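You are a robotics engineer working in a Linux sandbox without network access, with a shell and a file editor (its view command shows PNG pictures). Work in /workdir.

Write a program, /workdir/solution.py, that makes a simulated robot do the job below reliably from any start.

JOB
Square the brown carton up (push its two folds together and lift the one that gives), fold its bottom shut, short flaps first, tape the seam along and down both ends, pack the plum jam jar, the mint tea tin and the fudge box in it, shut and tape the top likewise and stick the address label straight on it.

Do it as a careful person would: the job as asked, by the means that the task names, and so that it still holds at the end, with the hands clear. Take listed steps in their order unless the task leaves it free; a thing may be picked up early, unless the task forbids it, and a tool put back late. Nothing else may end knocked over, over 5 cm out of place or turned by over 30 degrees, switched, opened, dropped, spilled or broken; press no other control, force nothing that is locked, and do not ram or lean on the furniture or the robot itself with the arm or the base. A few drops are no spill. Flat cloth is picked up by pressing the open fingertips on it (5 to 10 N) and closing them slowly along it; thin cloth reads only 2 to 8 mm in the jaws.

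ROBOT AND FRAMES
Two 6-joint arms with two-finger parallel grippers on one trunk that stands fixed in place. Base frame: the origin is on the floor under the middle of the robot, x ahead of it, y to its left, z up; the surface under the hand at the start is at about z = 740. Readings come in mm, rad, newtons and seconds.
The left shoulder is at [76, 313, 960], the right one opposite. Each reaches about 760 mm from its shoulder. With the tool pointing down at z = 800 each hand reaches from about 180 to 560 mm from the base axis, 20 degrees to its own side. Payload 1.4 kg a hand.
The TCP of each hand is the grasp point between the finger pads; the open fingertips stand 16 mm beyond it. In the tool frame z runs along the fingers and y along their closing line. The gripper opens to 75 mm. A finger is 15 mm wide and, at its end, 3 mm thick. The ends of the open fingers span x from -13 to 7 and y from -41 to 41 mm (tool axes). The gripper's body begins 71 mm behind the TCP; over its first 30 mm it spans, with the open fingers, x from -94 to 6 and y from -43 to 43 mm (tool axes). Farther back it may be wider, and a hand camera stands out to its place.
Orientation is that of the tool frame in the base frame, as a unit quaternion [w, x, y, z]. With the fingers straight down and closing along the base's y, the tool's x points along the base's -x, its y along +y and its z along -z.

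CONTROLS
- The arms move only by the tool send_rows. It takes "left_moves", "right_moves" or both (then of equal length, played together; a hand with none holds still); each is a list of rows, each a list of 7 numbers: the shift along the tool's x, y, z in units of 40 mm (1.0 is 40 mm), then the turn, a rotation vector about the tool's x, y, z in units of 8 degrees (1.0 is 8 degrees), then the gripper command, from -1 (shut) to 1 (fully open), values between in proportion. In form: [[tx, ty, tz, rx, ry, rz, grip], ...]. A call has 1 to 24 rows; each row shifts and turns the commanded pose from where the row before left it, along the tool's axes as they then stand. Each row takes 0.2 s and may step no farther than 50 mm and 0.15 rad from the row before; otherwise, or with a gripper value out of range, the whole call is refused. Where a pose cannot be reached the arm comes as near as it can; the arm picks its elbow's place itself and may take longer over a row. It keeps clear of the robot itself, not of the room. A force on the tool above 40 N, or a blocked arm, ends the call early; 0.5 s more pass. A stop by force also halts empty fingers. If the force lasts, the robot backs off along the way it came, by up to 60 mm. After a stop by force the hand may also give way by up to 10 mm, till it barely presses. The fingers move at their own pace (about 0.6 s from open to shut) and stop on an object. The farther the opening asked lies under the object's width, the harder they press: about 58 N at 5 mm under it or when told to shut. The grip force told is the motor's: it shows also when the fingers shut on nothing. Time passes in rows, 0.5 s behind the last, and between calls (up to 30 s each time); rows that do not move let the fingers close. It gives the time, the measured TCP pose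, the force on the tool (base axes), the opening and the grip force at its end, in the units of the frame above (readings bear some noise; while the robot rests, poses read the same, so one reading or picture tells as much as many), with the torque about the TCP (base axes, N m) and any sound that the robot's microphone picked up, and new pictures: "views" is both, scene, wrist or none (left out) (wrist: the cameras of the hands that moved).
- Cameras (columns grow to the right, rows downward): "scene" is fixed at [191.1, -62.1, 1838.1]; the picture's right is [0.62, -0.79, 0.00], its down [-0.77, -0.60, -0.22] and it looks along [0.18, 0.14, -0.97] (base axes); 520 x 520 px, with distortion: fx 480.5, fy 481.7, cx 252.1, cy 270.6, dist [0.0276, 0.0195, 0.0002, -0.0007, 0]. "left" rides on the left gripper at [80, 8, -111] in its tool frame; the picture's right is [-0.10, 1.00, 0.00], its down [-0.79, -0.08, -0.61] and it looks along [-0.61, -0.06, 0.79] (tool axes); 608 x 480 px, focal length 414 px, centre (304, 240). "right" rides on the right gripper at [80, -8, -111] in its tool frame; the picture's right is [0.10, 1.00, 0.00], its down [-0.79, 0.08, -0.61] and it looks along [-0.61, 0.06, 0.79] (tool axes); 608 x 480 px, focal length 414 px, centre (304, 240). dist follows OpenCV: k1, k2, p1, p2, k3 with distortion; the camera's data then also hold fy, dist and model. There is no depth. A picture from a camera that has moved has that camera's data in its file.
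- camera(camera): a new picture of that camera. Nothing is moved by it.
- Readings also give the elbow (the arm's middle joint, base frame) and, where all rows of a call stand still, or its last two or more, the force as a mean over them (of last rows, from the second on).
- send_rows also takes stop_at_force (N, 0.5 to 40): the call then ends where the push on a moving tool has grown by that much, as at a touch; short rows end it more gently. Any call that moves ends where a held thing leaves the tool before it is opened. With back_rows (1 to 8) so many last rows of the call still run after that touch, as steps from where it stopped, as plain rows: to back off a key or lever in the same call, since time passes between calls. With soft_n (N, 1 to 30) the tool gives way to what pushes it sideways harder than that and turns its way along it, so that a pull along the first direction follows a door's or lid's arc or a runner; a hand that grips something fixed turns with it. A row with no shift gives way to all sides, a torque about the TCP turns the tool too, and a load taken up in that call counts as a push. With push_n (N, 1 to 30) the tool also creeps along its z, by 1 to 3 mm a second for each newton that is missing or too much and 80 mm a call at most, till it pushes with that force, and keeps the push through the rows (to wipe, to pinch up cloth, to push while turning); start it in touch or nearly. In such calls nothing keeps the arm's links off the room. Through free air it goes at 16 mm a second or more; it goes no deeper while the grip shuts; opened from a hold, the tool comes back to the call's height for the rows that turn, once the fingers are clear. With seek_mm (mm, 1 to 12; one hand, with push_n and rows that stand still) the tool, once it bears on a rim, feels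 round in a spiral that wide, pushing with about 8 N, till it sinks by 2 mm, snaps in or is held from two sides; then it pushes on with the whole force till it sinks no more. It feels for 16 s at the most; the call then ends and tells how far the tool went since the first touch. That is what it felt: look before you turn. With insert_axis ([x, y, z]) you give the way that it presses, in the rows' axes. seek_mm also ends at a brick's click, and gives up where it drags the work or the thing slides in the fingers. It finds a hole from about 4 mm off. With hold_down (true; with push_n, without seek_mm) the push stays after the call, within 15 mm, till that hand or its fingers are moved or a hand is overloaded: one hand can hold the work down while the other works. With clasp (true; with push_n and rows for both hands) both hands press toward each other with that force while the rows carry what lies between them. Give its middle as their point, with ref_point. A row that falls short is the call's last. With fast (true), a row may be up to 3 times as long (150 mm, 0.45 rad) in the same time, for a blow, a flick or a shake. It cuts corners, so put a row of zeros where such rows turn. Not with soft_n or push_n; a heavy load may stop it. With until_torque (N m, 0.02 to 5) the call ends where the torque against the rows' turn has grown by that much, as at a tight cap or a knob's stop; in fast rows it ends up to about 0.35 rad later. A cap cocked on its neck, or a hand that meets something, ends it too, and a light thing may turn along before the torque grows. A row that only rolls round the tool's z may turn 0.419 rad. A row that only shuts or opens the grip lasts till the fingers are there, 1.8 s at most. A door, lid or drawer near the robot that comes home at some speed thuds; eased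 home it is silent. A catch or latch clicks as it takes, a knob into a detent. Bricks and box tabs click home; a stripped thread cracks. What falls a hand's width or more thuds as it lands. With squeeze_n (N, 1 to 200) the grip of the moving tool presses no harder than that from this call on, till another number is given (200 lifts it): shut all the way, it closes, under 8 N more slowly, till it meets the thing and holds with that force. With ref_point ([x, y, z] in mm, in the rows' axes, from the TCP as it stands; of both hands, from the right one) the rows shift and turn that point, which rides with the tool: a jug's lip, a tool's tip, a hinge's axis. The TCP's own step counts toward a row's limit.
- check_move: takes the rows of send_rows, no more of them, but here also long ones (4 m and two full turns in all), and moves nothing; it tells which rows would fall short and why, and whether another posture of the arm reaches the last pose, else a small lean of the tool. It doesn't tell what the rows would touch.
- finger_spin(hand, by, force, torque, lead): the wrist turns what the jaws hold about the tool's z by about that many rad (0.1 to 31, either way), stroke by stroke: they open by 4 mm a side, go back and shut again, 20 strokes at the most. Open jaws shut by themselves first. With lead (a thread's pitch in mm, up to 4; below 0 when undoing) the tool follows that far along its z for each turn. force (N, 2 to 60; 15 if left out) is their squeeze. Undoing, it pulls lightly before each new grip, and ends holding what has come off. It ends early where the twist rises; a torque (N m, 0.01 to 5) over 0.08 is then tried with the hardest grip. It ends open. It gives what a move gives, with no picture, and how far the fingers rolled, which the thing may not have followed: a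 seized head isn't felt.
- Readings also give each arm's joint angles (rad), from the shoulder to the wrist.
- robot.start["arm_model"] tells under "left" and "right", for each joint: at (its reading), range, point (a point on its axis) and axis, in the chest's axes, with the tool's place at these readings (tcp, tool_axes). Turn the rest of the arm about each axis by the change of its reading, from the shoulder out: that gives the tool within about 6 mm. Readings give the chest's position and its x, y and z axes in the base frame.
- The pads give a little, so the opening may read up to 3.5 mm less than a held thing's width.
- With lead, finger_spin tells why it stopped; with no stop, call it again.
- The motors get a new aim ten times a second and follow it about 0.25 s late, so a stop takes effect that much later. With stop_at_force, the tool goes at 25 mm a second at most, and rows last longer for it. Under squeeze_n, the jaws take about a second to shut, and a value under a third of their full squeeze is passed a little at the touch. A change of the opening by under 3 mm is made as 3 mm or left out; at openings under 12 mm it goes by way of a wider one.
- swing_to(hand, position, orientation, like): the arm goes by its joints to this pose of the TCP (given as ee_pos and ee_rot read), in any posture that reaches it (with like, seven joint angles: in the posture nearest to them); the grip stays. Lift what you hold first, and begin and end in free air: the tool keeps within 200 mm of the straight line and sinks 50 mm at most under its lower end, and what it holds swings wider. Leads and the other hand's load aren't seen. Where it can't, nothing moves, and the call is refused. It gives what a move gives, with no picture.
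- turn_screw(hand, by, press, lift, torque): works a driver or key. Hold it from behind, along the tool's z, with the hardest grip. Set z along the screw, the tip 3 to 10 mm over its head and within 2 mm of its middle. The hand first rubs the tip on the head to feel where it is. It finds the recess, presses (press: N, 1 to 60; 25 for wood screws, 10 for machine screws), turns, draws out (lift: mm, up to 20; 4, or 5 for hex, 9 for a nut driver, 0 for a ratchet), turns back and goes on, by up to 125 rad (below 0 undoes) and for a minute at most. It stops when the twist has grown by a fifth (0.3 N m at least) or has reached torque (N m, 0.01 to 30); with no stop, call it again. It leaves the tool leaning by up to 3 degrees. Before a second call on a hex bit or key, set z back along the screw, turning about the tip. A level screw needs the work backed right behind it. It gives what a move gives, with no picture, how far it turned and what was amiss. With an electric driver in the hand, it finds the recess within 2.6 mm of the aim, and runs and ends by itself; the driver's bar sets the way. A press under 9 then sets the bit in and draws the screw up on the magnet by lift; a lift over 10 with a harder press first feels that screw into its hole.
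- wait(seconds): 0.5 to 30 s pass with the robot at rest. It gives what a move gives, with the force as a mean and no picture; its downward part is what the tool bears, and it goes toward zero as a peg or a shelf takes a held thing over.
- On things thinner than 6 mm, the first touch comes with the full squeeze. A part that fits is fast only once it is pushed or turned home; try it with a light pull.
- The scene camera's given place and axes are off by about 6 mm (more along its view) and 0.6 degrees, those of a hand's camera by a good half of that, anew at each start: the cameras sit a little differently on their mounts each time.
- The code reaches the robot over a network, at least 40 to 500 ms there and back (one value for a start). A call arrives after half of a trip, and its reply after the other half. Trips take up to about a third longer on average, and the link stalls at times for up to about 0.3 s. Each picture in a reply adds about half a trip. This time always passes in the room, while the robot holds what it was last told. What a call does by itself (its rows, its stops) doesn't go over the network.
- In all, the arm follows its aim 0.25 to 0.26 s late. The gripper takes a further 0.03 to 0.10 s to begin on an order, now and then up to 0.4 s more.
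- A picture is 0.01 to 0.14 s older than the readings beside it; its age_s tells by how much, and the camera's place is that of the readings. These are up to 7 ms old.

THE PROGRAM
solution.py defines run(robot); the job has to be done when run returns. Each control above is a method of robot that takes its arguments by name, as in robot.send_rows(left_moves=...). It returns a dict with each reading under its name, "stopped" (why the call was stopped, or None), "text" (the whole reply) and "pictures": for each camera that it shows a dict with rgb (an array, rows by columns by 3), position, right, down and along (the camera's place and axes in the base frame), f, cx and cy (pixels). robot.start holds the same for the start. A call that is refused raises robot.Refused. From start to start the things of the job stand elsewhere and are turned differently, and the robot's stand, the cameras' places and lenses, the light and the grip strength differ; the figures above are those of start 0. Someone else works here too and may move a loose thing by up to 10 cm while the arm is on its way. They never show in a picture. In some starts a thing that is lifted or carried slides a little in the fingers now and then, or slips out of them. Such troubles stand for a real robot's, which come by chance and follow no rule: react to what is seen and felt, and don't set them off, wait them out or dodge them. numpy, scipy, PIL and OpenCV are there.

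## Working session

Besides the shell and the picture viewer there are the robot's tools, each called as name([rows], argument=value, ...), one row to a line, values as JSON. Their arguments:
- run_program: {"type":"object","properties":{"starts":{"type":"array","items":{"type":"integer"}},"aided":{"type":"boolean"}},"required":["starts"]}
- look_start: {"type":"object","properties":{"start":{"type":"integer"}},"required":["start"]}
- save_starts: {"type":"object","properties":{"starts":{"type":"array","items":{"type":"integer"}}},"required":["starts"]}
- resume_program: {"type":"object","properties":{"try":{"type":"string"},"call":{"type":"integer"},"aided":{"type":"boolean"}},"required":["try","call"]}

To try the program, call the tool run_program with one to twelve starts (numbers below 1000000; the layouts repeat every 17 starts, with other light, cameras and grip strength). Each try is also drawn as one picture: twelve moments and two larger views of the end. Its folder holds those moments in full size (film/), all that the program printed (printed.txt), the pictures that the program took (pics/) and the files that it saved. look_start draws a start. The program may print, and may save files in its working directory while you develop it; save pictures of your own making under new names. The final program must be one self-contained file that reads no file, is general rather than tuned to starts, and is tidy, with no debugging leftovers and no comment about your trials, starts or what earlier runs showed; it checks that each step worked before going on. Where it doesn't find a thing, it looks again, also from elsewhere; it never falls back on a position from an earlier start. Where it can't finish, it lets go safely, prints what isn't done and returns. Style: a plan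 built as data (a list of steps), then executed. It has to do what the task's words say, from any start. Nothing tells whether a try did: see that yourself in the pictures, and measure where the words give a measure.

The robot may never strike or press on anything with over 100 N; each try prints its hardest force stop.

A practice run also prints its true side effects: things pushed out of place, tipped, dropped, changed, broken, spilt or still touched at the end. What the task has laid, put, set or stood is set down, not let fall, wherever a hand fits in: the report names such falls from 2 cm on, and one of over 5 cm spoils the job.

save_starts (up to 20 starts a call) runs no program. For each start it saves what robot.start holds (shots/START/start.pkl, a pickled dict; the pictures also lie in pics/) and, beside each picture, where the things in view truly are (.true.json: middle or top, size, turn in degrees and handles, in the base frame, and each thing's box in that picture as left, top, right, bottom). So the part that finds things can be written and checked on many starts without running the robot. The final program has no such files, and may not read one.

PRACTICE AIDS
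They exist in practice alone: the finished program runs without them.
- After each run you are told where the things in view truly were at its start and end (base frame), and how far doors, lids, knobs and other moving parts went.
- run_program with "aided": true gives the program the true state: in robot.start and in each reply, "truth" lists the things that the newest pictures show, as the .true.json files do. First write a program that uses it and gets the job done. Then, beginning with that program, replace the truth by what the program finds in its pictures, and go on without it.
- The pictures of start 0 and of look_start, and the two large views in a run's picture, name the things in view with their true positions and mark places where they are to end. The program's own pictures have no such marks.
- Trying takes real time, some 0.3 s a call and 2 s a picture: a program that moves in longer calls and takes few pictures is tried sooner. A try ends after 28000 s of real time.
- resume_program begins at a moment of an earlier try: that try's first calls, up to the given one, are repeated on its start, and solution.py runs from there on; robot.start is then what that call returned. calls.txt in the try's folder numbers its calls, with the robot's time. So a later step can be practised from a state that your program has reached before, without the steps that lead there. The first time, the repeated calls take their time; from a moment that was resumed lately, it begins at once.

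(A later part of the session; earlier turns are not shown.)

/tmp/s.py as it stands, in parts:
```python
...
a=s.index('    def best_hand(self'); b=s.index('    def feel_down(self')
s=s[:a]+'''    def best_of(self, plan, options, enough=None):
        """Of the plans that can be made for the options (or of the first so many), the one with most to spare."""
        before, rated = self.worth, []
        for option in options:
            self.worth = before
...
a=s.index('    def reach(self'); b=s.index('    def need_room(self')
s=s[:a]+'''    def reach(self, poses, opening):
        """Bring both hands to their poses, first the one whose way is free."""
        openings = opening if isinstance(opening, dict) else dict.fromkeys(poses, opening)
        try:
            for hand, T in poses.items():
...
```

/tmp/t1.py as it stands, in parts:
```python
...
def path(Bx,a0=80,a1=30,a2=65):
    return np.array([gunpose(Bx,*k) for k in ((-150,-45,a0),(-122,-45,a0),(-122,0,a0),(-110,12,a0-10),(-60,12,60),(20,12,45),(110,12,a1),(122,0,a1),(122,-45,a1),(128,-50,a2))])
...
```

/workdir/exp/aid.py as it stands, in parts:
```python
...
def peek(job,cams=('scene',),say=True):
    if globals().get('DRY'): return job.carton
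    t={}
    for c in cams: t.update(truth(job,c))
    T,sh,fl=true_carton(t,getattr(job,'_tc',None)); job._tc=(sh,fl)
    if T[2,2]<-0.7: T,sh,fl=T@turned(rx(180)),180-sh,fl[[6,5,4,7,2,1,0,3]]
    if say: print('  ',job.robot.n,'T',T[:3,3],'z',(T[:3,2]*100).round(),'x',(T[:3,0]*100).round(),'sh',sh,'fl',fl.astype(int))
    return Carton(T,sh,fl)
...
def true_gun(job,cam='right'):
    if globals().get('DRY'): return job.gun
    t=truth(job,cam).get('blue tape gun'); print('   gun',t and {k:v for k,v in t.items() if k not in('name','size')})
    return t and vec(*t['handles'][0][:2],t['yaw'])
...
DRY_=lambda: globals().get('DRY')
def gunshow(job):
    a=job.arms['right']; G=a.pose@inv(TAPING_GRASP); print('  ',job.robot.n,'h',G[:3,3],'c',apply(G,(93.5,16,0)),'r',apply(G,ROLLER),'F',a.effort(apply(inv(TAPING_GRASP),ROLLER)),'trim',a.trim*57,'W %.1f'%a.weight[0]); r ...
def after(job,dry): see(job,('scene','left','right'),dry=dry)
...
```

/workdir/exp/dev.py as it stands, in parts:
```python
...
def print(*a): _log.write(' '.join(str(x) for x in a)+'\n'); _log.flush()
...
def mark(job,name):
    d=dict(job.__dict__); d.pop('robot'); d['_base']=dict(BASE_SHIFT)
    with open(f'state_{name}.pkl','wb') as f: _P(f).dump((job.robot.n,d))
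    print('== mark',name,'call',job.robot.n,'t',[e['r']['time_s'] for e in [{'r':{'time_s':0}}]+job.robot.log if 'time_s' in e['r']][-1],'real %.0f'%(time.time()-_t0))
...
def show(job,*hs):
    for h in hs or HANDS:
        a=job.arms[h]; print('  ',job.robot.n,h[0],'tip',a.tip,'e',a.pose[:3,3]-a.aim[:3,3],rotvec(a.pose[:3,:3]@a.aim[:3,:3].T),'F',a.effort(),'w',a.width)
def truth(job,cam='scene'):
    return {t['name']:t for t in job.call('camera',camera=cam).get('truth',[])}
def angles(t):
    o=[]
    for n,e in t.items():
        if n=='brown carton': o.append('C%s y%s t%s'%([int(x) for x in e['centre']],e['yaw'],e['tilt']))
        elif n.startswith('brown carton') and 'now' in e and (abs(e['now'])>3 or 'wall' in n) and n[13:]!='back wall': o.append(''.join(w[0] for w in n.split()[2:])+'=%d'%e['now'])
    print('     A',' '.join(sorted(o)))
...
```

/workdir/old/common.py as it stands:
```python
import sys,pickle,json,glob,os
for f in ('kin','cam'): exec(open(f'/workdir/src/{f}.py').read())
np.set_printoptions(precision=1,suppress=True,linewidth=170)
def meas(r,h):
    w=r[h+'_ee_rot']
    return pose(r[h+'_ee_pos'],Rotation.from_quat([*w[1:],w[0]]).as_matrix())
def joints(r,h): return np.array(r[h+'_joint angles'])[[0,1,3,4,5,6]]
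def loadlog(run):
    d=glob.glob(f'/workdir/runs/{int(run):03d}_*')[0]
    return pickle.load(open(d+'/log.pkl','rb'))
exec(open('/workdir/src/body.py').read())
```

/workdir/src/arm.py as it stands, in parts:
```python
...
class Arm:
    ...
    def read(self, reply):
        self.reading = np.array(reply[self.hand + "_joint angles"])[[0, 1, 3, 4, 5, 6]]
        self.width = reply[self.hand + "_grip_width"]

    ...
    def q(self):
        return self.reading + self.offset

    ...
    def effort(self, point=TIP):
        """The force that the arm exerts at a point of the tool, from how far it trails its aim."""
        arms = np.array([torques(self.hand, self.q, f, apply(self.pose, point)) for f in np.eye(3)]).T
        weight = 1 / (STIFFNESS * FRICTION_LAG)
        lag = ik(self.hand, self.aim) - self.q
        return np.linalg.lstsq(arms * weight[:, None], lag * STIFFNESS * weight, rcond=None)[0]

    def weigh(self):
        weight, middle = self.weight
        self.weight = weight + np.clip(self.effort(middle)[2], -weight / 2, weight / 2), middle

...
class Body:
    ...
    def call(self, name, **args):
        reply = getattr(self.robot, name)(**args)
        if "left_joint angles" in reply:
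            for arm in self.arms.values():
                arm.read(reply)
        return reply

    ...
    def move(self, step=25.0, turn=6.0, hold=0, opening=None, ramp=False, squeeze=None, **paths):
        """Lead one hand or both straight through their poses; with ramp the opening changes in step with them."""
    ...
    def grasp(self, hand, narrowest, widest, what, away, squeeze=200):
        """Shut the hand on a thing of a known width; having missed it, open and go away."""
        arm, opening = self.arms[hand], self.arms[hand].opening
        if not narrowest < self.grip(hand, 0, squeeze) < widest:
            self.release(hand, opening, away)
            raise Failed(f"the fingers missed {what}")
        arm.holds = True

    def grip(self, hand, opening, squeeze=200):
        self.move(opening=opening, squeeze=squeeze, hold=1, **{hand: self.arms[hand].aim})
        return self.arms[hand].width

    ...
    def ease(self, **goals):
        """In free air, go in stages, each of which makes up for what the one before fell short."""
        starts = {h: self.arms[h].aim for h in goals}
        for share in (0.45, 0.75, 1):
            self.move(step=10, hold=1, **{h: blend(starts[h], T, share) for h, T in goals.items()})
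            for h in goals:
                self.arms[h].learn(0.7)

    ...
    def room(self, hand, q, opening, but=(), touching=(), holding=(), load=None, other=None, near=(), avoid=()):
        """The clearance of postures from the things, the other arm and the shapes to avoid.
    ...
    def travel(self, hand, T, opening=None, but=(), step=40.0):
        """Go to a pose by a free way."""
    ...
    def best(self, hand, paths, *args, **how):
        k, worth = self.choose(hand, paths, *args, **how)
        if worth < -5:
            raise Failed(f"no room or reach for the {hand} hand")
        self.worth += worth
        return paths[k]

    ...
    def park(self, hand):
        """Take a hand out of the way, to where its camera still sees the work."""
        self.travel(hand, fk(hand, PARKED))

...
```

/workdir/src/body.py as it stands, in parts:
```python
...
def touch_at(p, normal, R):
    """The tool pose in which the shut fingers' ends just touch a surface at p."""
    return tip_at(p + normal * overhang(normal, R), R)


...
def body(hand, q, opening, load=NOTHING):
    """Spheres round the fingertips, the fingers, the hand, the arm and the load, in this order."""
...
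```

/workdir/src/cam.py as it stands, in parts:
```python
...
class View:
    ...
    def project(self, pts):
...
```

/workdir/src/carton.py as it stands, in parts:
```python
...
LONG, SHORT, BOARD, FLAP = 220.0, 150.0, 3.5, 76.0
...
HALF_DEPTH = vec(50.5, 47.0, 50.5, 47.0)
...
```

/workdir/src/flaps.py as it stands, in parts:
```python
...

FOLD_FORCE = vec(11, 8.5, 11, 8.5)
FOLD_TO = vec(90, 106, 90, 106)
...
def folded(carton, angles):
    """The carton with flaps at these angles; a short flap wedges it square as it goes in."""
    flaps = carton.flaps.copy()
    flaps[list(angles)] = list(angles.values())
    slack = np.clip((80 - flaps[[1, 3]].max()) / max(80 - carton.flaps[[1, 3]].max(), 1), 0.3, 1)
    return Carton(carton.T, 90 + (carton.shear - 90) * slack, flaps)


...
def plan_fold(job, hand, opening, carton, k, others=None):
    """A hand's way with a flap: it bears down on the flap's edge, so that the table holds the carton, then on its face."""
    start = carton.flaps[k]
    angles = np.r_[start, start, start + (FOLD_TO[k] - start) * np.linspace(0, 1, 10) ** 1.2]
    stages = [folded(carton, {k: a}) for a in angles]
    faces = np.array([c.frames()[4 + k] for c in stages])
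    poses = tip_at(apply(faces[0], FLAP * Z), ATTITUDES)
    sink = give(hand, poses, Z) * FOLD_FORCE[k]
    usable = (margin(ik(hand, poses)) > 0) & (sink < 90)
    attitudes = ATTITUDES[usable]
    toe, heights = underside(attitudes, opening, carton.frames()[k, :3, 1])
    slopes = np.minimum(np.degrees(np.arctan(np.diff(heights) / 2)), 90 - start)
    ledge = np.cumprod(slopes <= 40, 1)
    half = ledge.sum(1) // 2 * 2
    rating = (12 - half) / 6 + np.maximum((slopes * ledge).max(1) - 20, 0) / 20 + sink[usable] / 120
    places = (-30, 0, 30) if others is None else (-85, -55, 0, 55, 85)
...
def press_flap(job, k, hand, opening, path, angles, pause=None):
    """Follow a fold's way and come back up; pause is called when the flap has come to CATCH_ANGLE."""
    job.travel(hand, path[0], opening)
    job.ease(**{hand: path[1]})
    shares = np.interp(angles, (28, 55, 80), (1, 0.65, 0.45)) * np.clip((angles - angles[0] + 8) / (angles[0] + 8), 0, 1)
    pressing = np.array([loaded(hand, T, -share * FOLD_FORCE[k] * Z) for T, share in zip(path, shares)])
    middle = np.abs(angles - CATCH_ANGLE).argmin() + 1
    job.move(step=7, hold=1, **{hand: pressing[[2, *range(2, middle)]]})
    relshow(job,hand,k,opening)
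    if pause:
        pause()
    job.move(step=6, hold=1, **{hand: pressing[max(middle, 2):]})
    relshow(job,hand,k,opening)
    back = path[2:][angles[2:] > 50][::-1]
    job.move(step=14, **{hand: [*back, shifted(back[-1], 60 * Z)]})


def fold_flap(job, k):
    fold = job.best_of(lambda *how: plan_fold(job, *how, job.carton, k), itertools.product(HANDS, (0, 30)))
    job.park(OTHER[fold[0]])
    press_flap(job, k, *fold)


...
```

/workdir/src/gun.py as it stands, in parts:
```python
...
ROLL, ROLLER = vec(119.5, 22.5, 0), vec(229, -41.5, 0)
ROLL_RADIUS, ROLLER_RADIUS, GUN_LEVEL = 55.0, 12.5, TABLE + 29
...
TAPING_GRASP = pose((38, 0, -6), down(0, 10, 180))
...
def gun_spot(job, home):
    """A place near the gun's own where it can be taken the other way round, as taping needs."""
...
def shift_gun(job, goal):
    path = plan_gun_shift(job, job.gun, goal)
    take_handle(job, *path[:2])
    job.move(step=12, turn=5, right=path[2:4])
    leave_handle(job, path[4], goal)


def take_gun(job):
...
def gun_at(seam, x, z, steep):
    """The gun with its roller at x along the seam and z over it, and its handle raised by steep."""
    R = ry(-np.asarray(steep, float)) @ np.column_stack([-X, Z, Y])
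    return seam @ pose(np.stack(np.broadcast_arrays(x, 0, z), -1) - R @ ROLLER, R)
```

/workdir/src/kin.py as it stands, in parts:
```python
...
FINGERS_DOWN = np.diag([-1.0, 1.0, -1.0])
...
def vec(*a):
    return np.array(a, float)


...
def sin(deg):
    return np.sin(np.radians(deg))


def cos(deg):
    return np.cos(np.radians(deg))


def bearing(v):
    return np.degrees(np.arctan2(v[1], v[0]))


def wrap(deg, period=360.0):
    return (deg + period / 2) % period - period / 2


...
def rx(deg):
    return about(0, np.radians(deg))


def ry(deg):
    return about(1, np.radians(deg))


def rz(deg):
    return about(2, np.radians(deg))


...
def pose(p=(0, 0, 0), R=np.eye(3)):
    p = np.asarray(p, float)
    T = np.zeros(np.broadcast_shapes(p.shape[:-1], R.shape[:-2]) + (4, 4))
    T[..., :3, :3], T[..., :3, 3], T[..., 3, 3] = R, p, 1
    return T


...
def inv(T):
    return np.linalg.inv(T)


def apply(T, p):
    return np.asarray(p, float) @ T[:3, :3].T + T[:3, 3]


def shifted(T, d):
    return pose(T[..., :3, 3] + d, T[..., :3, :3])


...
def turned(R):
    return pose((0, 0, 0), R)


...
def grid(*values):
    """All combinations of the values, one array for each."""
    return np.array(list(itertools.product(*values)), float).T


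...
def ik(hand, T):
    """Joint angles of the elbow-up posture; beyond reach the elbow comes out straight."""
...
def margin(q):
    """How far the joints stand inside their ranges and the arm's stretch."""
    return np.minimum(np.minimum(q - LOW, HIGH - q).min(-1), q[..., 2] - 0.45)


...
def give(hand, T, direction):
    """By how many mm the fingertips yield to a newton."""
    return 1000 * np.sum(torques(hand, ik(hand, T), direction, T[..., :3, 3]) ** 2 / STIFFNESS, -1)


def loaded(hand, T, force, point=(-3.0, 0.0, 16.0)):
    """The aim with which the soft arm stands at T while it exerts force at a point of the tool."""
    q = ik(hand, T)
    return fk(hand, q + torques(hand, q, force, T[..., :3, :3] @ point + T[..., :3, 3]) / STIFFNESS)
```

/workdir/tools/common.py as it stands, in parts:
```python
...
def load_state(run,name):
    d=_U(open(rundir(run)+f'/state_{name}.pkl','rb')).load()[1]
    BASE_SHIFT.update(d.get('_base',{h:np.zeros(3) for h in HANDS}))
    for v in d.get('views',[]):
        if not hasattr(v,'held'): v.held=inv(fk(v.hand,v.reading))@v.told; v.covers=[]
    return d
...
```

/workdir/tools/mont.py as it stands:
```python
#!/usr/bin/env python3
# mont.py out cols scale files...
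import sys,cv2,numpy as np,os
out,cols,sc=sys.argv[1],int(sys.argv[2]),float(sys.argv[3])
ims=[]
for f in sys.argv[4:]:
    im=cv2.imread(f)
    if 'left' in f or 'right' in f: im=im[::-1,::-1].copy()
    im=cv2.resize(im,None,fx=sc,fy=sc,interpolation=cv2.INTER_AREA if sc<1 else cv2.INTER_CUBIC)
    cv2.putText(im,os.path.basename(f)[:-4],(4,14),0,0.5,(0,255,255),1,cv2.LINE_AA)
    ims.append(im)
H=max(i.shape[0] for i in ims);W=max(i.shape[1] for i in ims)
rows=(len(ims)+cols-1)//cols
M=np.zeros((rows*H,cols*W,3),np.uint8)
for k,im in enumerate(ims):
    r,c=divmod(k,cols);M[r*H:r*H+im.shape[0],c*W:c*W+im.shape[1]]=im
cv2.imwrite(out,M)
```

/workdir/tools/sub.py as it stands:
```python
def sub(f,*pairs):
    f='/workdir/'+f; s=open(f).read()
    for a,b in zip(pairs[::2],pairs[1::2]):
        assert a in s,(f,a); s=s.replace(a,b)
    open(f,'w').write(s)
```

View /workdir/pics/m.png

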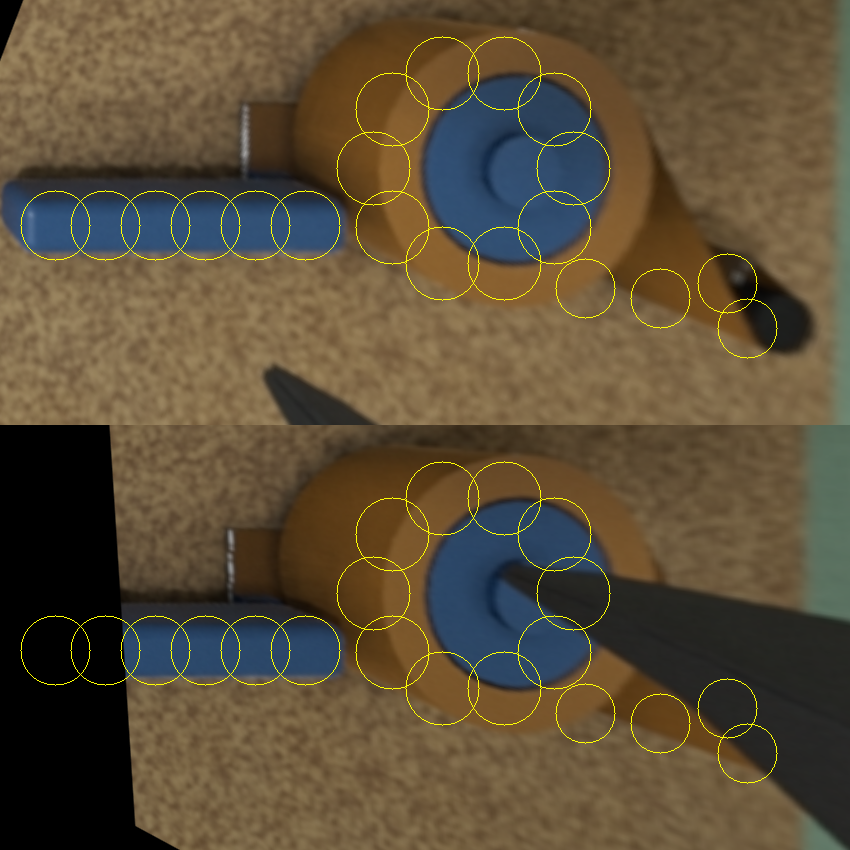

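```bash
cd /workdir && cat > /tmp/gunortho.py <<'E'
exec(open('/workdir/tools/common.py').read())
d=load_state(19,'survey'); ims=[]
for k in (10,11,19):
    v=d['views'][k]; c=v.project(vec(450,-490,760)).astype(int)
    im=cv2.getRectSubPix(v.rgb[...,::-1].copy(),(300,300),(float(c[0]),float(c[1])))
    ims.append(cv2.resize(im,None,fx=1.6,fy=1.6,interpolation=cv2.INTER_CUBIC))
cv2.imwrite('/workdir/pics/m.png',np.hstack(ims))
E
python3 /tmp/gunortho.py; ls runs/03[2-5]*/pics | head -40
```

```text
runs/032_start10/pics:
097_right.json
097_right.png
107_right.json
107_right.png
111_scene.json
111_scene.png
113_scene.json
113_scene.png
115_scene.json
115_scene.png
117_left.json
117_left.png
120_left.json
120_left.png
123_scene.json
123_scene.png

runs/033_start10/pics:
127_scene.json
127_scene.png
135_left.json
135_left.png
136_scene.json
136_scene.png
141_left.json
141_left.png
144_left.json
144_left.png
149_left.json
149_left.png
150_scene.json
150_scene.png

runs/034_start10/pics:
128_scene.json
128_scene.png
135_scene.json
135_scene.png
```

View /workdir/pics/m.png

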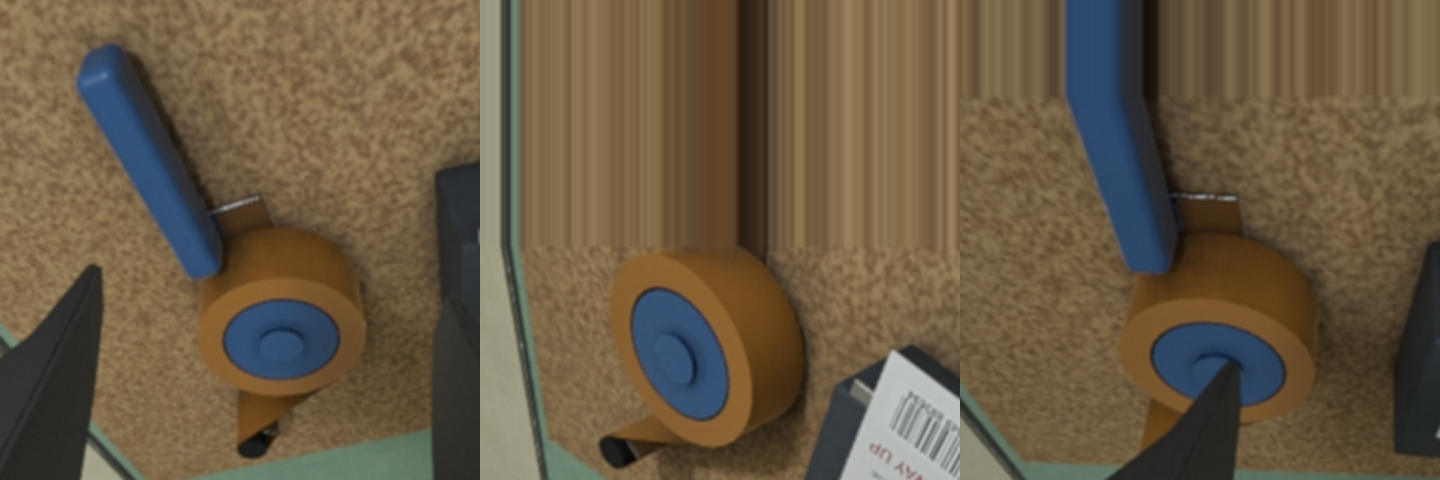

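```bash
cd /workdir && python3 tools/mont.py pics/m.png 3 0.85 runs/032_start10/pics/{097_right,107_right,117_left}.png runs/033_start10/pics/{135,141,144}_left.png
```

```text
(no output)
```

View /workdir/pics/m.png

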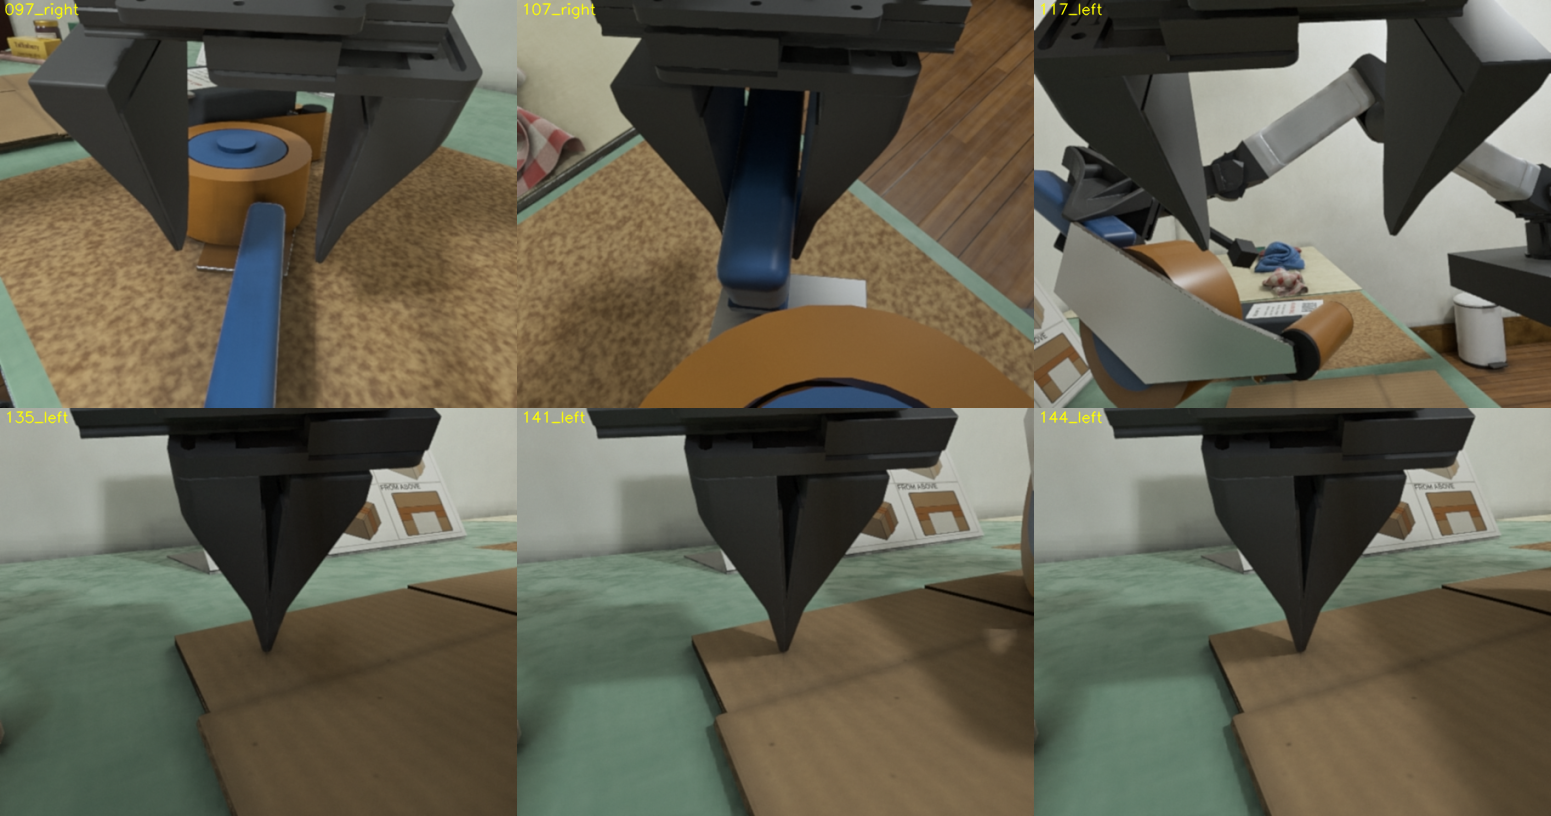

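```bash
cd /workdir && cat > src/tape.py <<'E'

# ---------------------------------------------------------------- taping

END = LONG / 2 + BOARD
ROLLER_IN_HAND = apply(inv(TAPING_GRASP), ROLLER)
TAB = 45.0


def seam_of(carton):
    """The frame on the shut flaps whose x runs along the seam, the way the tape is drawn."""
    T = carton.T @ pose((HALF_DEPTH[0] + BOARD) * Z)
    return T if abs(wrap(bearing(T[:3, 0]) - 140)) < 90 else T @ turned(rz(180))


def track(s):
    """The roller's middle and the outward normal at s along the tape, counted from the middle of the top."""
    corner = np.pi / 2 * ROLLER_RADIUS
    bend = np.clip((abs(s) - END) / corner, 0, 1) * 90 * np.sign(s)
    normal = np.stack([sin(bend), 0 * bend, cos(bend)], -1)
    return np.stack([np.clip(s, -END, END), 0 * s, -np.maximum(abs(s) - END - corner, 0)], -1) + ROLLER_RADIUS * normal, normal


def taping_poses(seam, s, steep, off=0.0):
    middle, normal = track(np.asarray(s, float))
    middle = middle + np.asarray(off)[..., None] * normal
    return gun_at(seam, middle[..., 0], middle[..., 2], steep) @ TAPING_GRASP


def pressing_gun(seam, s, steep, force):
    return [loaded("right", T, -f * seam[:3, :3] @ n, ROLLER_IN_HAND)
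            for T, n, f in zip(taping_poses(seam, s, steep), track(np.asarray(s, float))[1], force + 0 * s)]


def plan_hold_shut(job, carton, others):
    """The left hand's way down onto both long flaps, a fingertip on each."""
    seam = seam_of(carton)
    along, lean, tilt, side = grid(range(40, 91, 10), range(-40, 61, 10), (-8, 0, 8), (0, 180))
    R = seam[:3, :3] @ rx(tilt) @ ry(lean) @ rz(side) @ FINGERS_DOWN
    spots = apply(seam, along[:, None] * X)
    paths = shifted(touch_at(spots, Z, R)[:, None], np.outer((110, 62, 0), Z))
    cost = abs(tilt) / 16 + np.maximum(give("left", paths[:, 2], Z) - 4, 0) / 3
    return job.best("left", paths, 60, cost, want=25, other=others, but=("carton",))


def hold_shut(job, path):
    job.travel("left", path[0], 64)
    job.ease(left=path[1])
    job.move(step=7, hold=1, opening=26, ramp=True, left=loaded("left", path[2], -12 * Z))
E
echo src/tape.py >> src/ORDER; cat src/ORDER | tr '\n' ' '
cat > exp/p1.py <<'E'
RESUME=('46','long2')
def main(job):
    spot=gun_spot(job,job.gun_home); print('spot',spot); job.park('left')
    shift_gun(job,spot); job.gun=true_gun(job) 
    take_gun(job); gunshow(job); after(job,job.carton); mark(job,'gun')
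    seam=seam_of(job.carton); S=END+20+TAB
    s=np.array([-S,-END-20,-END,-40,40,END,END+20,S]); st=np.array([78,78,72,60,45,30,30,30])
    P=taping_poses(seam,s,st); q=ik('right',P); print('# margins',margin(q).round(2).tolist(),job.room('right',q,22,but=('arm','carton')))
    others=body('right',q[:4],22,job.arms['right'].load).reshape(-1,4)
    job.worth=0; path=plan_hold_shut(job,job.carton,others); print('# hold',job.worth,apply(inv(seam),path[2,:3,3]),path[2,:3,2]@seam[:3,:3]*100,path[2,:3,0]@seam[:3,:3]*100,give('left',path[2],Z))
    hold_shut(job,path); after(job,job.carton); show(job,'left'); mark(job,'hold')
    job.travel('right',taping_poses(seam,-S,78,35)); job.ease(right=taping_poses(seam,-S,78,15)); job.arms['right'].weigh(); gunshow(job); true_gun(job,'scene'); true_gun(job,'left'); mark(job,'ready')
E
time tools/b exp/p1.py 10
```

```text
src/kin.py src/cam.py src/body.py src/arm.py src/calib.py src/fit.py src/carton.py src/survey.py src/square.py src/gun.py src/turn.py src/flaps.py src/tape.py resume 046_start10 call 223
    ~~~~~~~~~~~^^^^^^^^^^^^^^^^
  File "solution.py", line 1236, in take_handle
    job.grasp("right", 15, 27, "the tape gun's handle", above)
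    ~~~~~~~~~^^^^^^^^^^^^^^^^^^^^^^^^^^^^^^^^^^^^^^^^^^^^^^^^^
  File "solution.py", line 574, in grasp
    raise Failed(f"the fingers missed {what}")
sol.Failed: the fingers missed the tape gun's handle


real	0m0.758s
user	0m0.808s
sys	0m0.096s
```

```bash
cd /workdir && python3 - <<'E'
import sys; sys.path.insert(0,'tools')
from sub import sub
sub('tools/dry',"g['main']=main;","""def grasp(s,hand,a,b,*r,**k): s.grip(hand,(a+b)/2); s.arms[hand].holds=True
g['Body'].grasp=grasp
g['main']=main;""")
E
time tools/b exp/p1.py 10
```

```text
resume 046_start10 call 223
# margins [1.08, 1.11, 1.19, 1.04, 1.01, 0.71, 0.68, 0.68] [122.7 134.5 134.9 134.7 134.6 114.8 101.3  56.3]
# hold -2.8202764898453196 [105.4   0.   13.2] [-86.6  -0.  -50. ] [ 50.   -0.  -86.6] 6.908668972387143
real	0m1.121s
user	0m1.023s
sys	0m0.165s
```

```bash
cd /workdir && sed -i 's/-END,-40,40/-END,-50,40/; s/\[78,78,72,60,45/[78,78,78,78,45/' exp/p1.py && tools/b exp/p1.py 10
```

```text
resume 046_start10 call 223
# margins [1.08, 1.11, 1.14, 1.16, 1.01, 0.71, 0.68, 0.68] [122.7 134.5 134.7 134.9 134.6 114.8 101.3  56.3]
# hold 0.0 [90.6  0.  16.9] [-50.   -0.  -86.6] [ 86.6  -0.  -50. ] 3.626286616898867
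```

resume_program(try="046_start10", call=223, aided=true)

```text
start 10: the program ran to its end; ended at 471 s after 38 calls; force stops 0; side effects: pk carton front bottom is still touched; pk gun is still touched; picture: runs/047_start10/film.png
truly, at the start (base frame, mm): brown carton middle [449.0, 54.0, 742.0], turned -93.0 degrees; plum jam jar middle [568.0, 406.0, 778.0], turned -66.0 degrees; brown carton inside top [404.0, 57.0, 818.0], turned -93.0 degrees; mint tea tin middle [611.0, 310.0, 779.0], turned -66.0 degrees; fudge box middle [513.0, 320.0, 764.0], turned -64.0 degrees; address label middle [485.0, -311.0, 815.0], turned -96.0 degrees; brown carton back bottom flap middle [352.0, -91.0, 751.0], turned to 0.0 degrees (shut 90.0, open 0.0); brown carton back wall middle [441.0, -95.0, 751.0], turned to 178.0 degrees (shut 90.0, open 0.0); brown carton front bottom flap middle [360.0, 59.0, 742.0], turned to 0.0 degrees (shut 90.0, open 0.0); brown carton left bottom flap middle [366.0, 94.0, 748.0], turned to 0.0 degrees (shut 90.0, open 0.0); brown carton left wall middle [451.0, 89.0, 748.0], turned to 2.0 degrees (shut 90.0, open 0.0); brown carton back top flap middle [530.0, -100.0, 751.0], turned to 0.0 degrees (shut 90.0, open 0.0); brown carton front top flap middle [538.0, 50.0, 742.0], turned to 0.0 degrees (shut 90.0, open 0.0); brown carton left top flap middle [536.0, 85.0, 748.0], turned to 0.0 degrees (shut 90.0, open 0.0); label feeder middle [511.0, -314.0, 777.0], turned -96.0 degrees
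truly, at the end (base frame, mm): brown carton middle [356.0, -32.0, 864.0], turned -46.0 degrees; plum jam jar middle [568.0, 406.0, 778.0], turned -66.0 degrees; brown carton inside top [408.0, 17.0, 916.0], turned -46.0 degrees; mint tea tin middle [611.0, 310.0, 779.0], turned -66.0 degrees; fudge box middle [513.0, 320.0, 764.0], turned -64.0 degrees; address label middle [485.0, -311.0, 815.0], turned -96.0 degrees; brown carton left bottom flap middle [358.0, 67.0, 919.0], turned to 89.2 degrees (shut 90.0, open 0.0); brown carton left wall middle [336.0, 99.0, 872.0], turned to 87.6 degrees (shut 90.0, open 0.0); blue tape gun middle [548.0, -93.0, 1014.0], turned -36.0 degrees; brown carton front bottom flap middle [377.0, -12.0, 931.0], turned to 70.0 degrees (shut 90.0, open 0.0); brown carton back bottom flap middle [448.0, 48.0, 959.0], turned to 35.8 degrees (shut 90.0, open 0.0); brown carton back wall middle [471.0, 69.0, 880.0], turned to 92.4 degrees (shut 90.0, open 0.0); brown carton right bottom flap middle [462.0, -37.0, 920.0], turned to 88.3 degrees (shut 90.0, open 0.0); brown carton left top flap middle [343.0, 105.0, 788.0], turned to 1.3 degrees (shut 90.0, open 0.0); brown carton right wall middle [491.0, -62.0, 872.0], turned to 87.6 degrees (shut 90.0, open 0.0); label feeder middle [511.0, -314.0, 777.0], turned -96.0 degrees
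truly, parts that move: brown carton back bottom flap turns from 90 (shut) to 0 (open) degrees: 0 at the start, -9.3 to 72.4 on the way, 35.8 at the end; brown carton back wall turns from 90 (shut) to 0 (open) degrees: 178 at the start, 92.4 to 178 on the way, 92.4 at the end; brown carton front bottom flap turns from 90 (shut) to 0 (open) degrees: 0 at the start, -1.4 to 82.7 on the way, 70 at the end; brown carton left bottom flap turns from 90 (shut) to 0 (open) degrees: 0 at the start, 0 to 161.9 on the way, 89.2 at the end; brown carton left wall turns from 90 (shut) to 0 (open) degrees: 2 at the start, 2 to 87.6 on the way, 87.6 at the end; brown carton back top flap turns from 90 (shut) to 0 (open) degrees: 0 at the start, -3.5 to 1.4 on the way, 1 at the end; brown carton front top flap turns from 90 (shut) to 0 (open) degrees: 0 at the start, -0.1 to 9.5 on the way, 9.5 at the end; brown carton left top flap turns from 90 (shut) to 0 (open) degrees: 0 at the start, 0 to 1.3 on the way, 1.3 at the end
```

```bash
cd /workdir && cat $(tools/last)/out.txt; ls $(tools/last)/pics/*png
```

```text
spot [ 360. -531.   41.]
   gun {'centre': [422.0, -458.0, 769.0], 'yaw': 41.0, 'tilt': 0, 'foot_top_z': [740.0, 798.0], 'handles': [[363.0, -532.0, 769.0]]}
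   243 h [ 365.4 -531.7  878. ] c [ 425.8 -458.6  878.1] r [ 566.  -413.7  878.5] F [-1.3 -0.4  0.7] trim [-0.1  0.1 -0.4 -0.1  0.   0.2] W 5.1
   246 T [424.4  22.4 866.1] z [ -0.  -0. 100.] x [ 76. -65.  -0.] sh 87.4 fl [41 88 36 89  2  0  0  1]
== mark gun call 246 t 448.8 real 113
# margins [1.07, 1.11, 1.14, 1.15, 1.01, 0.71, 0.68, 0.68] [122.7 134.5 134.7 134.9 134.6 114.3 100.9  55.9]
# hold 0.0 [90.6 -0.  16.9] [-50.    0.  -86.6] [ 86.6  -0.  -50. ] 3.6242091228122075
   254 T [414.6  20.2 870.8] z [ -6.  -6. 100.] x [ 69. -72.  -0.] sh 87.6 fl [68 88 35 89  9  0  1  1]
   254 l tip [334.6  65.1 931.8] e [  8.6 -34.6  47.5] [-11.8  -3.4  -0.7] F [  6.5  -0.5 -21.1] w 33.0
== mark hold call 254 t 459.3 real 133
   259 h [ 526.3  -65.8 1105.3] c [ 552.9  -88.5 1017.1] r [531.6 -69.8 872.7] F [-0.4 -0.4  0.3] trim [ 0.1 -0.2  0.5  0.9  0.4 -0.6] W 5.1
   gun {'centre': [548.0, -93.0, 1014.0], 'yaw': -36.0, 'tilt': 91, 'foot_top_z': [850.0, 1178.0], 'handles': [[519.0, -70.0, 1102.0]]}
   gun {'centre': [548.0, -93.0, 1014.0], 'yaw': -36.0, 'tilt': 91, 'foot_top_z': [850.0, 1178.0], 'handles': [[519.0, -70.0, 1101.0]]}
== mark ready call 261 t 471.0 real 158
/workdir/runs/047_start10/pics/273_right.png
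/workdir/runs/047_start10/pics/287_right.png
/workdir/runs/047_start10/pics/295_scene.png
/workdir/runs/047_start10/pics/296_left.png
/workdir/runs/047_start10/pics/297_right.png
/workdir/runs/047_start10/pics/303_scene.png
/workdir/runs/047_start10/pics/304_left.png
/workdir/runs/047_start10/pics/305_right.png
/workdir/runs/047_start10/pics/311_scene.png
/workdir/runs/047_start10/pics/312_left.png
```

```bash
cd /workdir && python3 - <<'E'
import sys; sys.path.insert(0,'tools')
from sub import sub
sub('src/flaps.py','FOLD_FORCE = vec(11, 8.5, 11, 8.5)','FOLD_FORCE = np.array([(12.5, 9, 10.5), (8.5, 5.5, 3.8)] * 2)  # at 28, 55 and 85 degrees',
'Z) * FOLD_FORCE[k]','Z) * FOLD_FORCE[k, 0]',
'''    shares = np.interp(angles, (28, 55, 80), (1, 0.65, 0.45)) * np.clip''','''    forces = np.interp(angles, (28, 55, 85), FOLD_FORCE[k]) * np.clip''',
'-share * FOLD_FORCE[k] * Z) for T, share in zip(path, shares)','-force * Z) for T, force in zip(path, forces)',
'[angles[2:] > 50][::-1]','[angles[2:] > FOLD_TO[k] / 2 - 12][::-1]')
sub('src/tape.py','path[0], 64)','path[0], 72)','opening=26','opening=30','paths, 60,','paths, 66,')
E
cat > exp/p1.py <<'E'
RESUME=('46','crease3')
def main(job):
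    for k in (0,2):
        fold_flap(job,k); after(job,folded(job.carton,{k:50})); mark(job,f'long{k}')
        if job.carton.flaps[k]<30: return
    spot=gun_spot(job,job.gun_home); print('spot',spot); job.park('left')
    shift_gun(job,spot); job.gun=true_gun(job) 
    take_gun(job); gunshow(job); after(job,job.carton); mark(job,'gun')
    seam=seam_of(job.carton); S=END+20+TAB
    s=np.array([-S,-END-20,-END,-50,40,END,END+20,S]); st=np.array([78,78,78,78,45,30,30,30])
    P=taping_poses(seam,s,st); q=ik('right',P); print('# margins',margin(q).round(2).tolist(),job.room('right',q,22,but=('arm','carton')))
    others=body('right',q[:4],22,job.arms['right'].load).reshape(-1,4)
    job.worth=0; path=plan_hold_shut(job,job.carton,others); print('# hold',job.worth,apply(inv(seam),path[2,:3,3]),path[2,:3,2]@seam[:3,:3]*100,path[2,:3,0]@seam[:3,:3]*100,give('left',path[2],Z))
    hold_shut(job,path); after(job,job.carton); show(job,'left'); mark(job,'hold')
    job.travel('right',taping_poses(seam,-S,78,35)); job.ease(right=taping_poses(seam,-S,78,15)); job.arms['right'].weigh(); gunshow(job); true_gun(job,'scene'); true_gun(job,'left'); mark(job,'ready')
E
tools/b exp/p1.py 10
```

```text
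resume 046_start10 call 196
# margins [1.08, 1.08, 1.11, 1.21, 1.05, 0.76, 0.73, 0.73] [122.5 133.6 134.  134.8 134.5 115.7 101.7  57. ]
# hold 0.0 [90.6 -0.  16.8] [-50.    0.  -86.6] [ 86.6  -0.  -50. ] 3.617493387861199
```

resume_program(try="046_start10", call=196, aided=true)

```text
start 10: the program ran to its end; ended at 475 s after 65 calls; force stops 0; side effects: pk carton back bottom is still touched; pk carton front bottom is still touched; pk gun is still touched; picture: runs/048_start10/film.png
truly, at the start (base frame, mm): brown carton middle [449.0, 54.0, 742.0], turned -93.0 degrees; plum jam jar middle [568.0, 406.0, 778.0], turned -66.0 degrees; brown carton inside top [404.0, 57.0, 818.0], turned -93.0 degrees; mint tea tin middle [611.0, 310.0, 779.0], turned -66.0 degrees; fudge box middle [513.0, 320.0, 764.0], turned -64.0 degrees; address label middle [485.0, -311.0, 815.0], turned -96.0 degrees; brown carton back bottom flap middle [352.0, -91.0, 751.0], turned to 0.0 degrees (shut 90.0, open 0.0); brown carton back wall middle [441.0, -95.0, 751.0], turned to 178.0 degrees (shut 90.0, open 0.0); brown carton front bottom flap middle [360.0, 59.0, 742.0], turned to 0.0 degrees (shut 90.0, open 0.0); brown carton left bottom flap middle [366.0, 94.0, 748.0], turned to 0.0 degrees (shut 90.0, open 0.0); brown carton left wall middle [451.0, 89.0, 748.0], turned to 2.0 degrees (shut 90.0, open 0.0); brown carton back top flap middle [530.0, -100.0, 751.0], turned to 0.0 degrees (shut 90.0, open 0.0); brown carton front top flap middle [538.0, 50.0, 742.0], turned to 0.0 degrees (shut 90.0, open 0.0); brown carton left top flap middle [536.0, 85.0, 748.0], turned to 0.0 degrees (shut 90.0, open 0.0); label feeder middle [511.0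, -314.0, 777.0], turned -96.0 degrees
truly, at the end (base frame, mm): brown carton middle [373.0, -40.0, 866.0], turned -40.0 degrees; plum jam jar middle [568.0, 406.0, 778.0], turned -66.0 degrees; brown carton inside top [422.0, 20.0, 911.0], turned -40.0 degrees; mint tea tin middle [611.0, 310.0, 779.0], turned -66.0 degrees; fudge box middle [513.0, 320.0, 764.0], turned -64.0 degrees; address label middle [485.0, -311.0, 815.0], turned -96.0 degrees; brown carton left bottom flap middle [367.0, 63.0, 913.0], turned to 90.0 degrees (shut 90.0, open 0.0); brown carton left wall middle [339.0, 89.0, 866.0], turned to 87.4 degrees (shut 90.0, open 0.0); blue tape gun middle [550.0, -95.0, 1016.0], turned -33.0 degrees; brown carton front bottom flap middle [398.0, -10.0, 917.0], turned to 90.3 degrees (shut 90.0, open 0.0); brown carton back bottom flap middle [452.0, 45.0, 917.0], turned to 90.3 degrees (shut 90.0, open 0.0); brown carton back wall middle [476.0, 75.0, 866.0], turned to 92.6 degrees (shut 90.0, open 0.0); brown carton left top flap middle [339.0, 88.0, 782.0], turned to 1.3 degrees (shut 90.0, open 0.0); brown carton right bottom flap middle [483.0, -28.0, 913.0], turned to 90.1 degrees (shut 90.0, open 0.0); brown carton right wall middle [511.0, -54.0, 866.0], turned to 87.4 degrees (shut 90.0, open 0.0); label feeder middle [511.0, -314.0, 777.0], turned -96.0 degrees
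truly, parts that move: brown carton back bottom flap turns from 90 (shut) to 0 (open) degrees: 0 at the start, -9.1 to 90.3 on the way, 90.3 at the end; brown carton back wall turns from 90 (shut) to 0 (open) degrees: 178 at the start, 92.2 to 178 on the way, 92.6 at the end; brown carton front bottom flap turns from 90 (shut) to 0 (open) degrees: 0 at the start, -1.4 to 90.3 on the way, 90.3 at the end; brown carton left bottom flap turns from 90 (shut) to 0 (open) degrees: 0 at the start, 0 to 161.9 on the way, 90 at the end; brown carton left wall turns from 90 (shut) to 0 (open) degrees: 2 at the start, 2 to 87.8 on the way, 87.4 at the end; brown carton back top flap turns from 90 (shut) to 0 (open) degrees: 0 at the start, -2.1 to 2.6 on the way, 0.9 at the end; brown carton front top flap turns from 90 (shut) to 0 (open) degrees: 0 at the start, -0.1 to 3.9 on the way, 1.4 at the end; brown carton left top flap turns from 90 (shut) to 0 (open) degrees: 0 at the start, 0 to 1.3 on the way, 1.3 at the end
```

```bash
cd /workdir && cat $(tools/last)/out.txt; ls $(tools/last)/pics/*png | tail -5
```

```text
   fl 64 sh 87.4 box [ 0.2 -3.1] toe [-4.2 63.5] F [-0.2 -1.8 -7.5] tilt 0.0 legs [2.4 0.2] w 29.6 0.0
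   fl 90 sh 87.8 box [1.3 0.3] toe [-2.4 63.2] F [ 0.4  0.1 -7.5] tilt 0.0 legs [0.7 2.6] w 29.4 0.0
   210 T [436.   36.4 866.2] z [  0.   0. 100.] x [ 79. -61.  -0.] sh 87.4 fl [48 88 -4 89  0  0  2  1]
== mark long0 call 210 t 393.1 real 53
   fl 27 sh 87.4 box [-0.   4.9] toe [-7.7 70.1] F [ -0.5   0.1 -12.7] tilt 0.1 legs [2.3 2.6] w 0.0 42.0
   fl 87 sh 87.4 box [-0.   7.5] toe [-2.9 47. ] F [ 0.1  0.6 -9.7] tilt 0.1 legs [3.9 2.6] w 0.0 41.8
   223 T [424.6  16.7 866.1] z [  0.   0. 100.] x [ 77. -64.   0.] sh 87.4 fl [48 89 44 89  2  0  2  1]
== mark long2 call 223 t 416.4 real 81
spot [ 360. -531.   41.]
   gun {'centre': [422.0, -459.0, 769.0], 'yaw': 41.0, 'tilt': 0, 'foot_top_z': [740.0, 798.0], 'handles': [[362.0, -533.0, 769.0]]}
   243 h [ 364.  -531.3  878. ] c [ 424.2 -458.1  878. ] r [ 564.4 -412.9  877.5] F [-1.5 -0.7  1. ] trim [ 0.   0.3 -0.4  0.3  0.2  0.2] W 5.5
   246 T [424.4  17.  865.9] z [  0.  -0. 100.] x [ 77. -64.  -0.] sh 87.4 fl [48 89 44 89  2  0  2  1]
== mark gun call 246 t 451.6 real 122
# margins [1.07, 1.07, 1.1, 1.15, 1.0, 0.72, 0.7, 0.7] [122.  134.4 134.6 134.9 134.8 114.9 101.5  56.6]
# hold 0.0 [90.6  0.  16.8] [-50.   -0.  -86.6] [ 86.6  -0.  -50. ] 3.6400250736667576
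   254 T [424.7  17.7 865.9] z [  0.  -0. 100.] x [ 77. -64.  -0.] sh 87.4 fl [90 90 90 90  1  0  0  1]
   254 l tip [356.3  73.5 923.6] e [ 29.1 -21.5  39.5] [-6.2 -8.9 -0.4] F [  1.1  -1.1 -13.6] w 29.8
== mark hold call 254 t 462.9 real 143
   259 h [ 528.6  -68.3 1108.9] c [ 555.8  -90.  1020.6] r [534.2 -71.1 876.3] F [ 0.1 -0.1 -0.2] trim [ 0.1  0.   0.7  1.8  0.2 -0.8] W 5.2
   gun {'centre': [550.0, -95.0, 1016.0], 'yaw': -33.0, 'tilt': 91, 'foot_top_z': [852.0, 1180.0], 'handles': [[521.0, -74.0, 1104.0]]}
   gun {'centre': [550.0, -95.0, 1016.0], 'yaw': -33.0, 'tilt': 91, 'foot_top_z': [852.0, 1180.0], 'handles': [[521.0, -74.0, 1104.0]]}
== mark ready call 261 t 474.5 real 166
/workdir/runs/048_start10/pics/301_scene.png
/workdir/runs/048_start10/pics/302_left.png
/workdir/runs/048_start10/pics/303_right.png
/workdir/runs/048_start10/pics/309_scene.png
/workdir/runs/048_start10/pics/310_left.png
```

```bash
cd /workdir && cat > exp/p2.py <<'E'
RESUME=('48','ready')
def main(job):
    true=seam_of(job.carton); seam=shifted(true,vec(6.5,5.3,4.7)); S=END+20+TAB; a=job.arms['right']
    def go(s0,s1,a0,a1,f0,f1=None,step=6,pic=True):
        n=int(abs(s1-s0)/5)+2; u=np.linspace(0,1,n)
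        job.move(step=step,turn=4,hold=1,right=pressing_gun(seam,s0+(s1-s0)*u,a0+(a1-a0)*u,f0+((f0 if f1 is None else f1)-f0)*u))
        G=a.pose@inv(TAPING_GRASP)
        print(job.robot.n,'s',s1,'roller',apply(inv(seam),apply(G,ROLLER)),'st %.0f'%np.degrees(np.arctan2(-G[2,0],G[2,1])),'F',a.effort(ROLLER_IN_HAND)@seam[:3,:3],'L',job.arms['left'].effort()@seam[:3,:3])
        if pic and not DRY_():
            t=truth(job,'left'); t.update(truth(job,'scene')); print('    ',[k for k in t if 'carton' not in k]); peek(job)
    go(-S,-S,78,78,0,5); job.call('wait',seconds=1)
    go(-S,-END-20,78,78,5); mark(job,'wall')
    go(-END-20,-END,78,78,5,6,pic=False)
    go(-END,-50,78,78,6); mark(job,'top')
    if not DRY_():
        L=job.arms['left'].pose
        job.move(step=8,hold=1,left=shifted(L,10*Z)); peek(job,('left','scene')); job.move(step=8,hold=1,left=shifted(L,60*Z)); peek(job,('left','scene')); mark(job,'free')
E
tools/b exp/p2.py 10
```

```text
resume 048_start10 call 261
```

resume_program(try="048_start10", call=261, aided=true)

```text
start 10: the program ran to its end; ended at 495 s after 20 calls; force stops 0; side effects: pk gun is still touched; picture: runs/049_start10/film.png
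truly, at the start (base frame, mm): brown carton middle [449.0, 54.0, 742.0], turned -93.0 degrees; plum jam jar middle [568.0, 406.0, 778.0], turned -66.0 degrees; brown carton inside top [404.0, 57.0, 818.0], turned -93.0 degrees; mint tea tin middle [611.0, 310.0, 779.0], turned -66.0 degrees; fudge box middle [513.0, 320.0, 764.0], turned -64.0 degrees; address label middle [485.0, -311.0, 815.0], turned -96.0 degrees; brown carton back bottom flap middle [352.0, -91.0, 751.0], turned to 0.0 degrees (shut 90.0, open 0.0); brown carton back wall middle [441.0, -95.0, 751.0], turned to 178.0 degrees (shut 90.0, open 0.0); brown carton front bottom flap middle [360.0, 59.0, 742.0], turned to 0.0 degrees (shut 90.0, open 0.0); brown carton left bottom flap middle [366.0, 94.0, 748.0], turned to 0.0 degrees (shut 90.0, open 0.0); brown carton left wall middle [451.0, 89.0, 748.0], turned to 2.0 degrees (shut 90.0, open 0.0); brown carton back top flap middle [530.0, -100.0, 751.0], turned to 0.0 degrees (shut 90.0, open 0.0); brown carton front top flap middle [538.0, 50.0, 742.0], turned to 0.0 degrees (shut 90.0, open 0.0); brown carton left top flap middle [536.0, 85.0, 748.0], turned to 0.0 degrees (shut 90.0, open 0.0); label feeder middle [511.0, -314.0, 777.0], turned -96.0 degrees
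truly, at the end (base frame, mm): brown carton middle [318.0, 11.0, 866.0], turned -46.0 degrees; plum jam jar middle [568.0, 406.0, 778.0], turned -66.0 degrees; brown carton inside top [374.0, 64.0, 911.0], turned -46.0 degrees; mint tea tin middle [611.0, 310.0, 779.0], turned -66.0 degrees; fudge box middle [513.0, 320.0, 764.0], turned -64.0 degrees; address label middle [485.0, -311.0, 815.0], turned -96.0 degrees; brown carton front bottom flap middle [340.0, 32.0, 940.0], turned to 53.3 degrees (shut 90.0, open 0.0); blue tape gun middle [474.0, -49.0, 1022.0], turned -81.0 degrees; brown carton back bottom flap middle [412.0, 91.0, 940.0], turned to 53.2 degrees (shut 90.0, open 0.0); brown carton left bottom flap middle [324.0, 114.0, 914.0], turned to 89.0 degrees (shut 90.0, open 0.0); brown carton right bottom flap middle [428.0, 9.0, 914.0], turned to 88.8 degrees (shut 90.0, open 0.0); brown carton left wall middle [299.0, 143.0, 866.0], turned to 87.4 degrees (shut 90.0, open 0.0); brown carton back wall middle [434.0, 112.0, 866.0], turned to 92.6 degrees (shut 90.0, open 0.0); brown carton right wall middle [453.0, -20.0, 866.0], turned to 87.4 degrees (shut 90.0, open 0.0); brown carton right top flap middle [453.0, -20.0, 782.0], turned to 0.0 degrees (shut 90.0, open 0.0); gift tray middle [554.0, 339.0, 746.0], turned -66.0 degrees
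truly, parts that move: brown carton back bottom flap turns from 90 (shut) to 0 (open) degrees: 0 at the start, -9.1 to 90.3 on the way, 53.2 at the end; brown carton back wall turns from 90 (shut) to 0 (open) degrees: 178 at the start, 92.2 to 178 on the way, 92.6 at the end; brown carton front bottom flap turns from 90 (shut) to 0 (open) degrees: 0 at the start, -1.4 to 90.3 on the way, 53.3 at the end; brown carton left bottom flap turns from 90 (shut) to 0 (open) degrees: 0 at the start, 0 to 92.2 on the way, 89 at the end; brown carton left wall turns from 90 (shut) to 0 (open) degrees: 2 at the start, 2 to 87.8 on the way, 87.4 at the end; brown carton back top flap turns from 90 (shut) to 0 (open) degrees: 0 at the start, -2.1 to 2.6 on the way, 0.9 at the end; brown carton front top flap turns from 90 (shut) to 0 (open) degrees: 0 at the start, 0 to 3.9 on the way, 1.1 at the end; brown carton left top flap turns from 90 (shut) to 0 (open) degrees: 0 at the start, 0 to 1.3 on the way, 1.3 at the end
```

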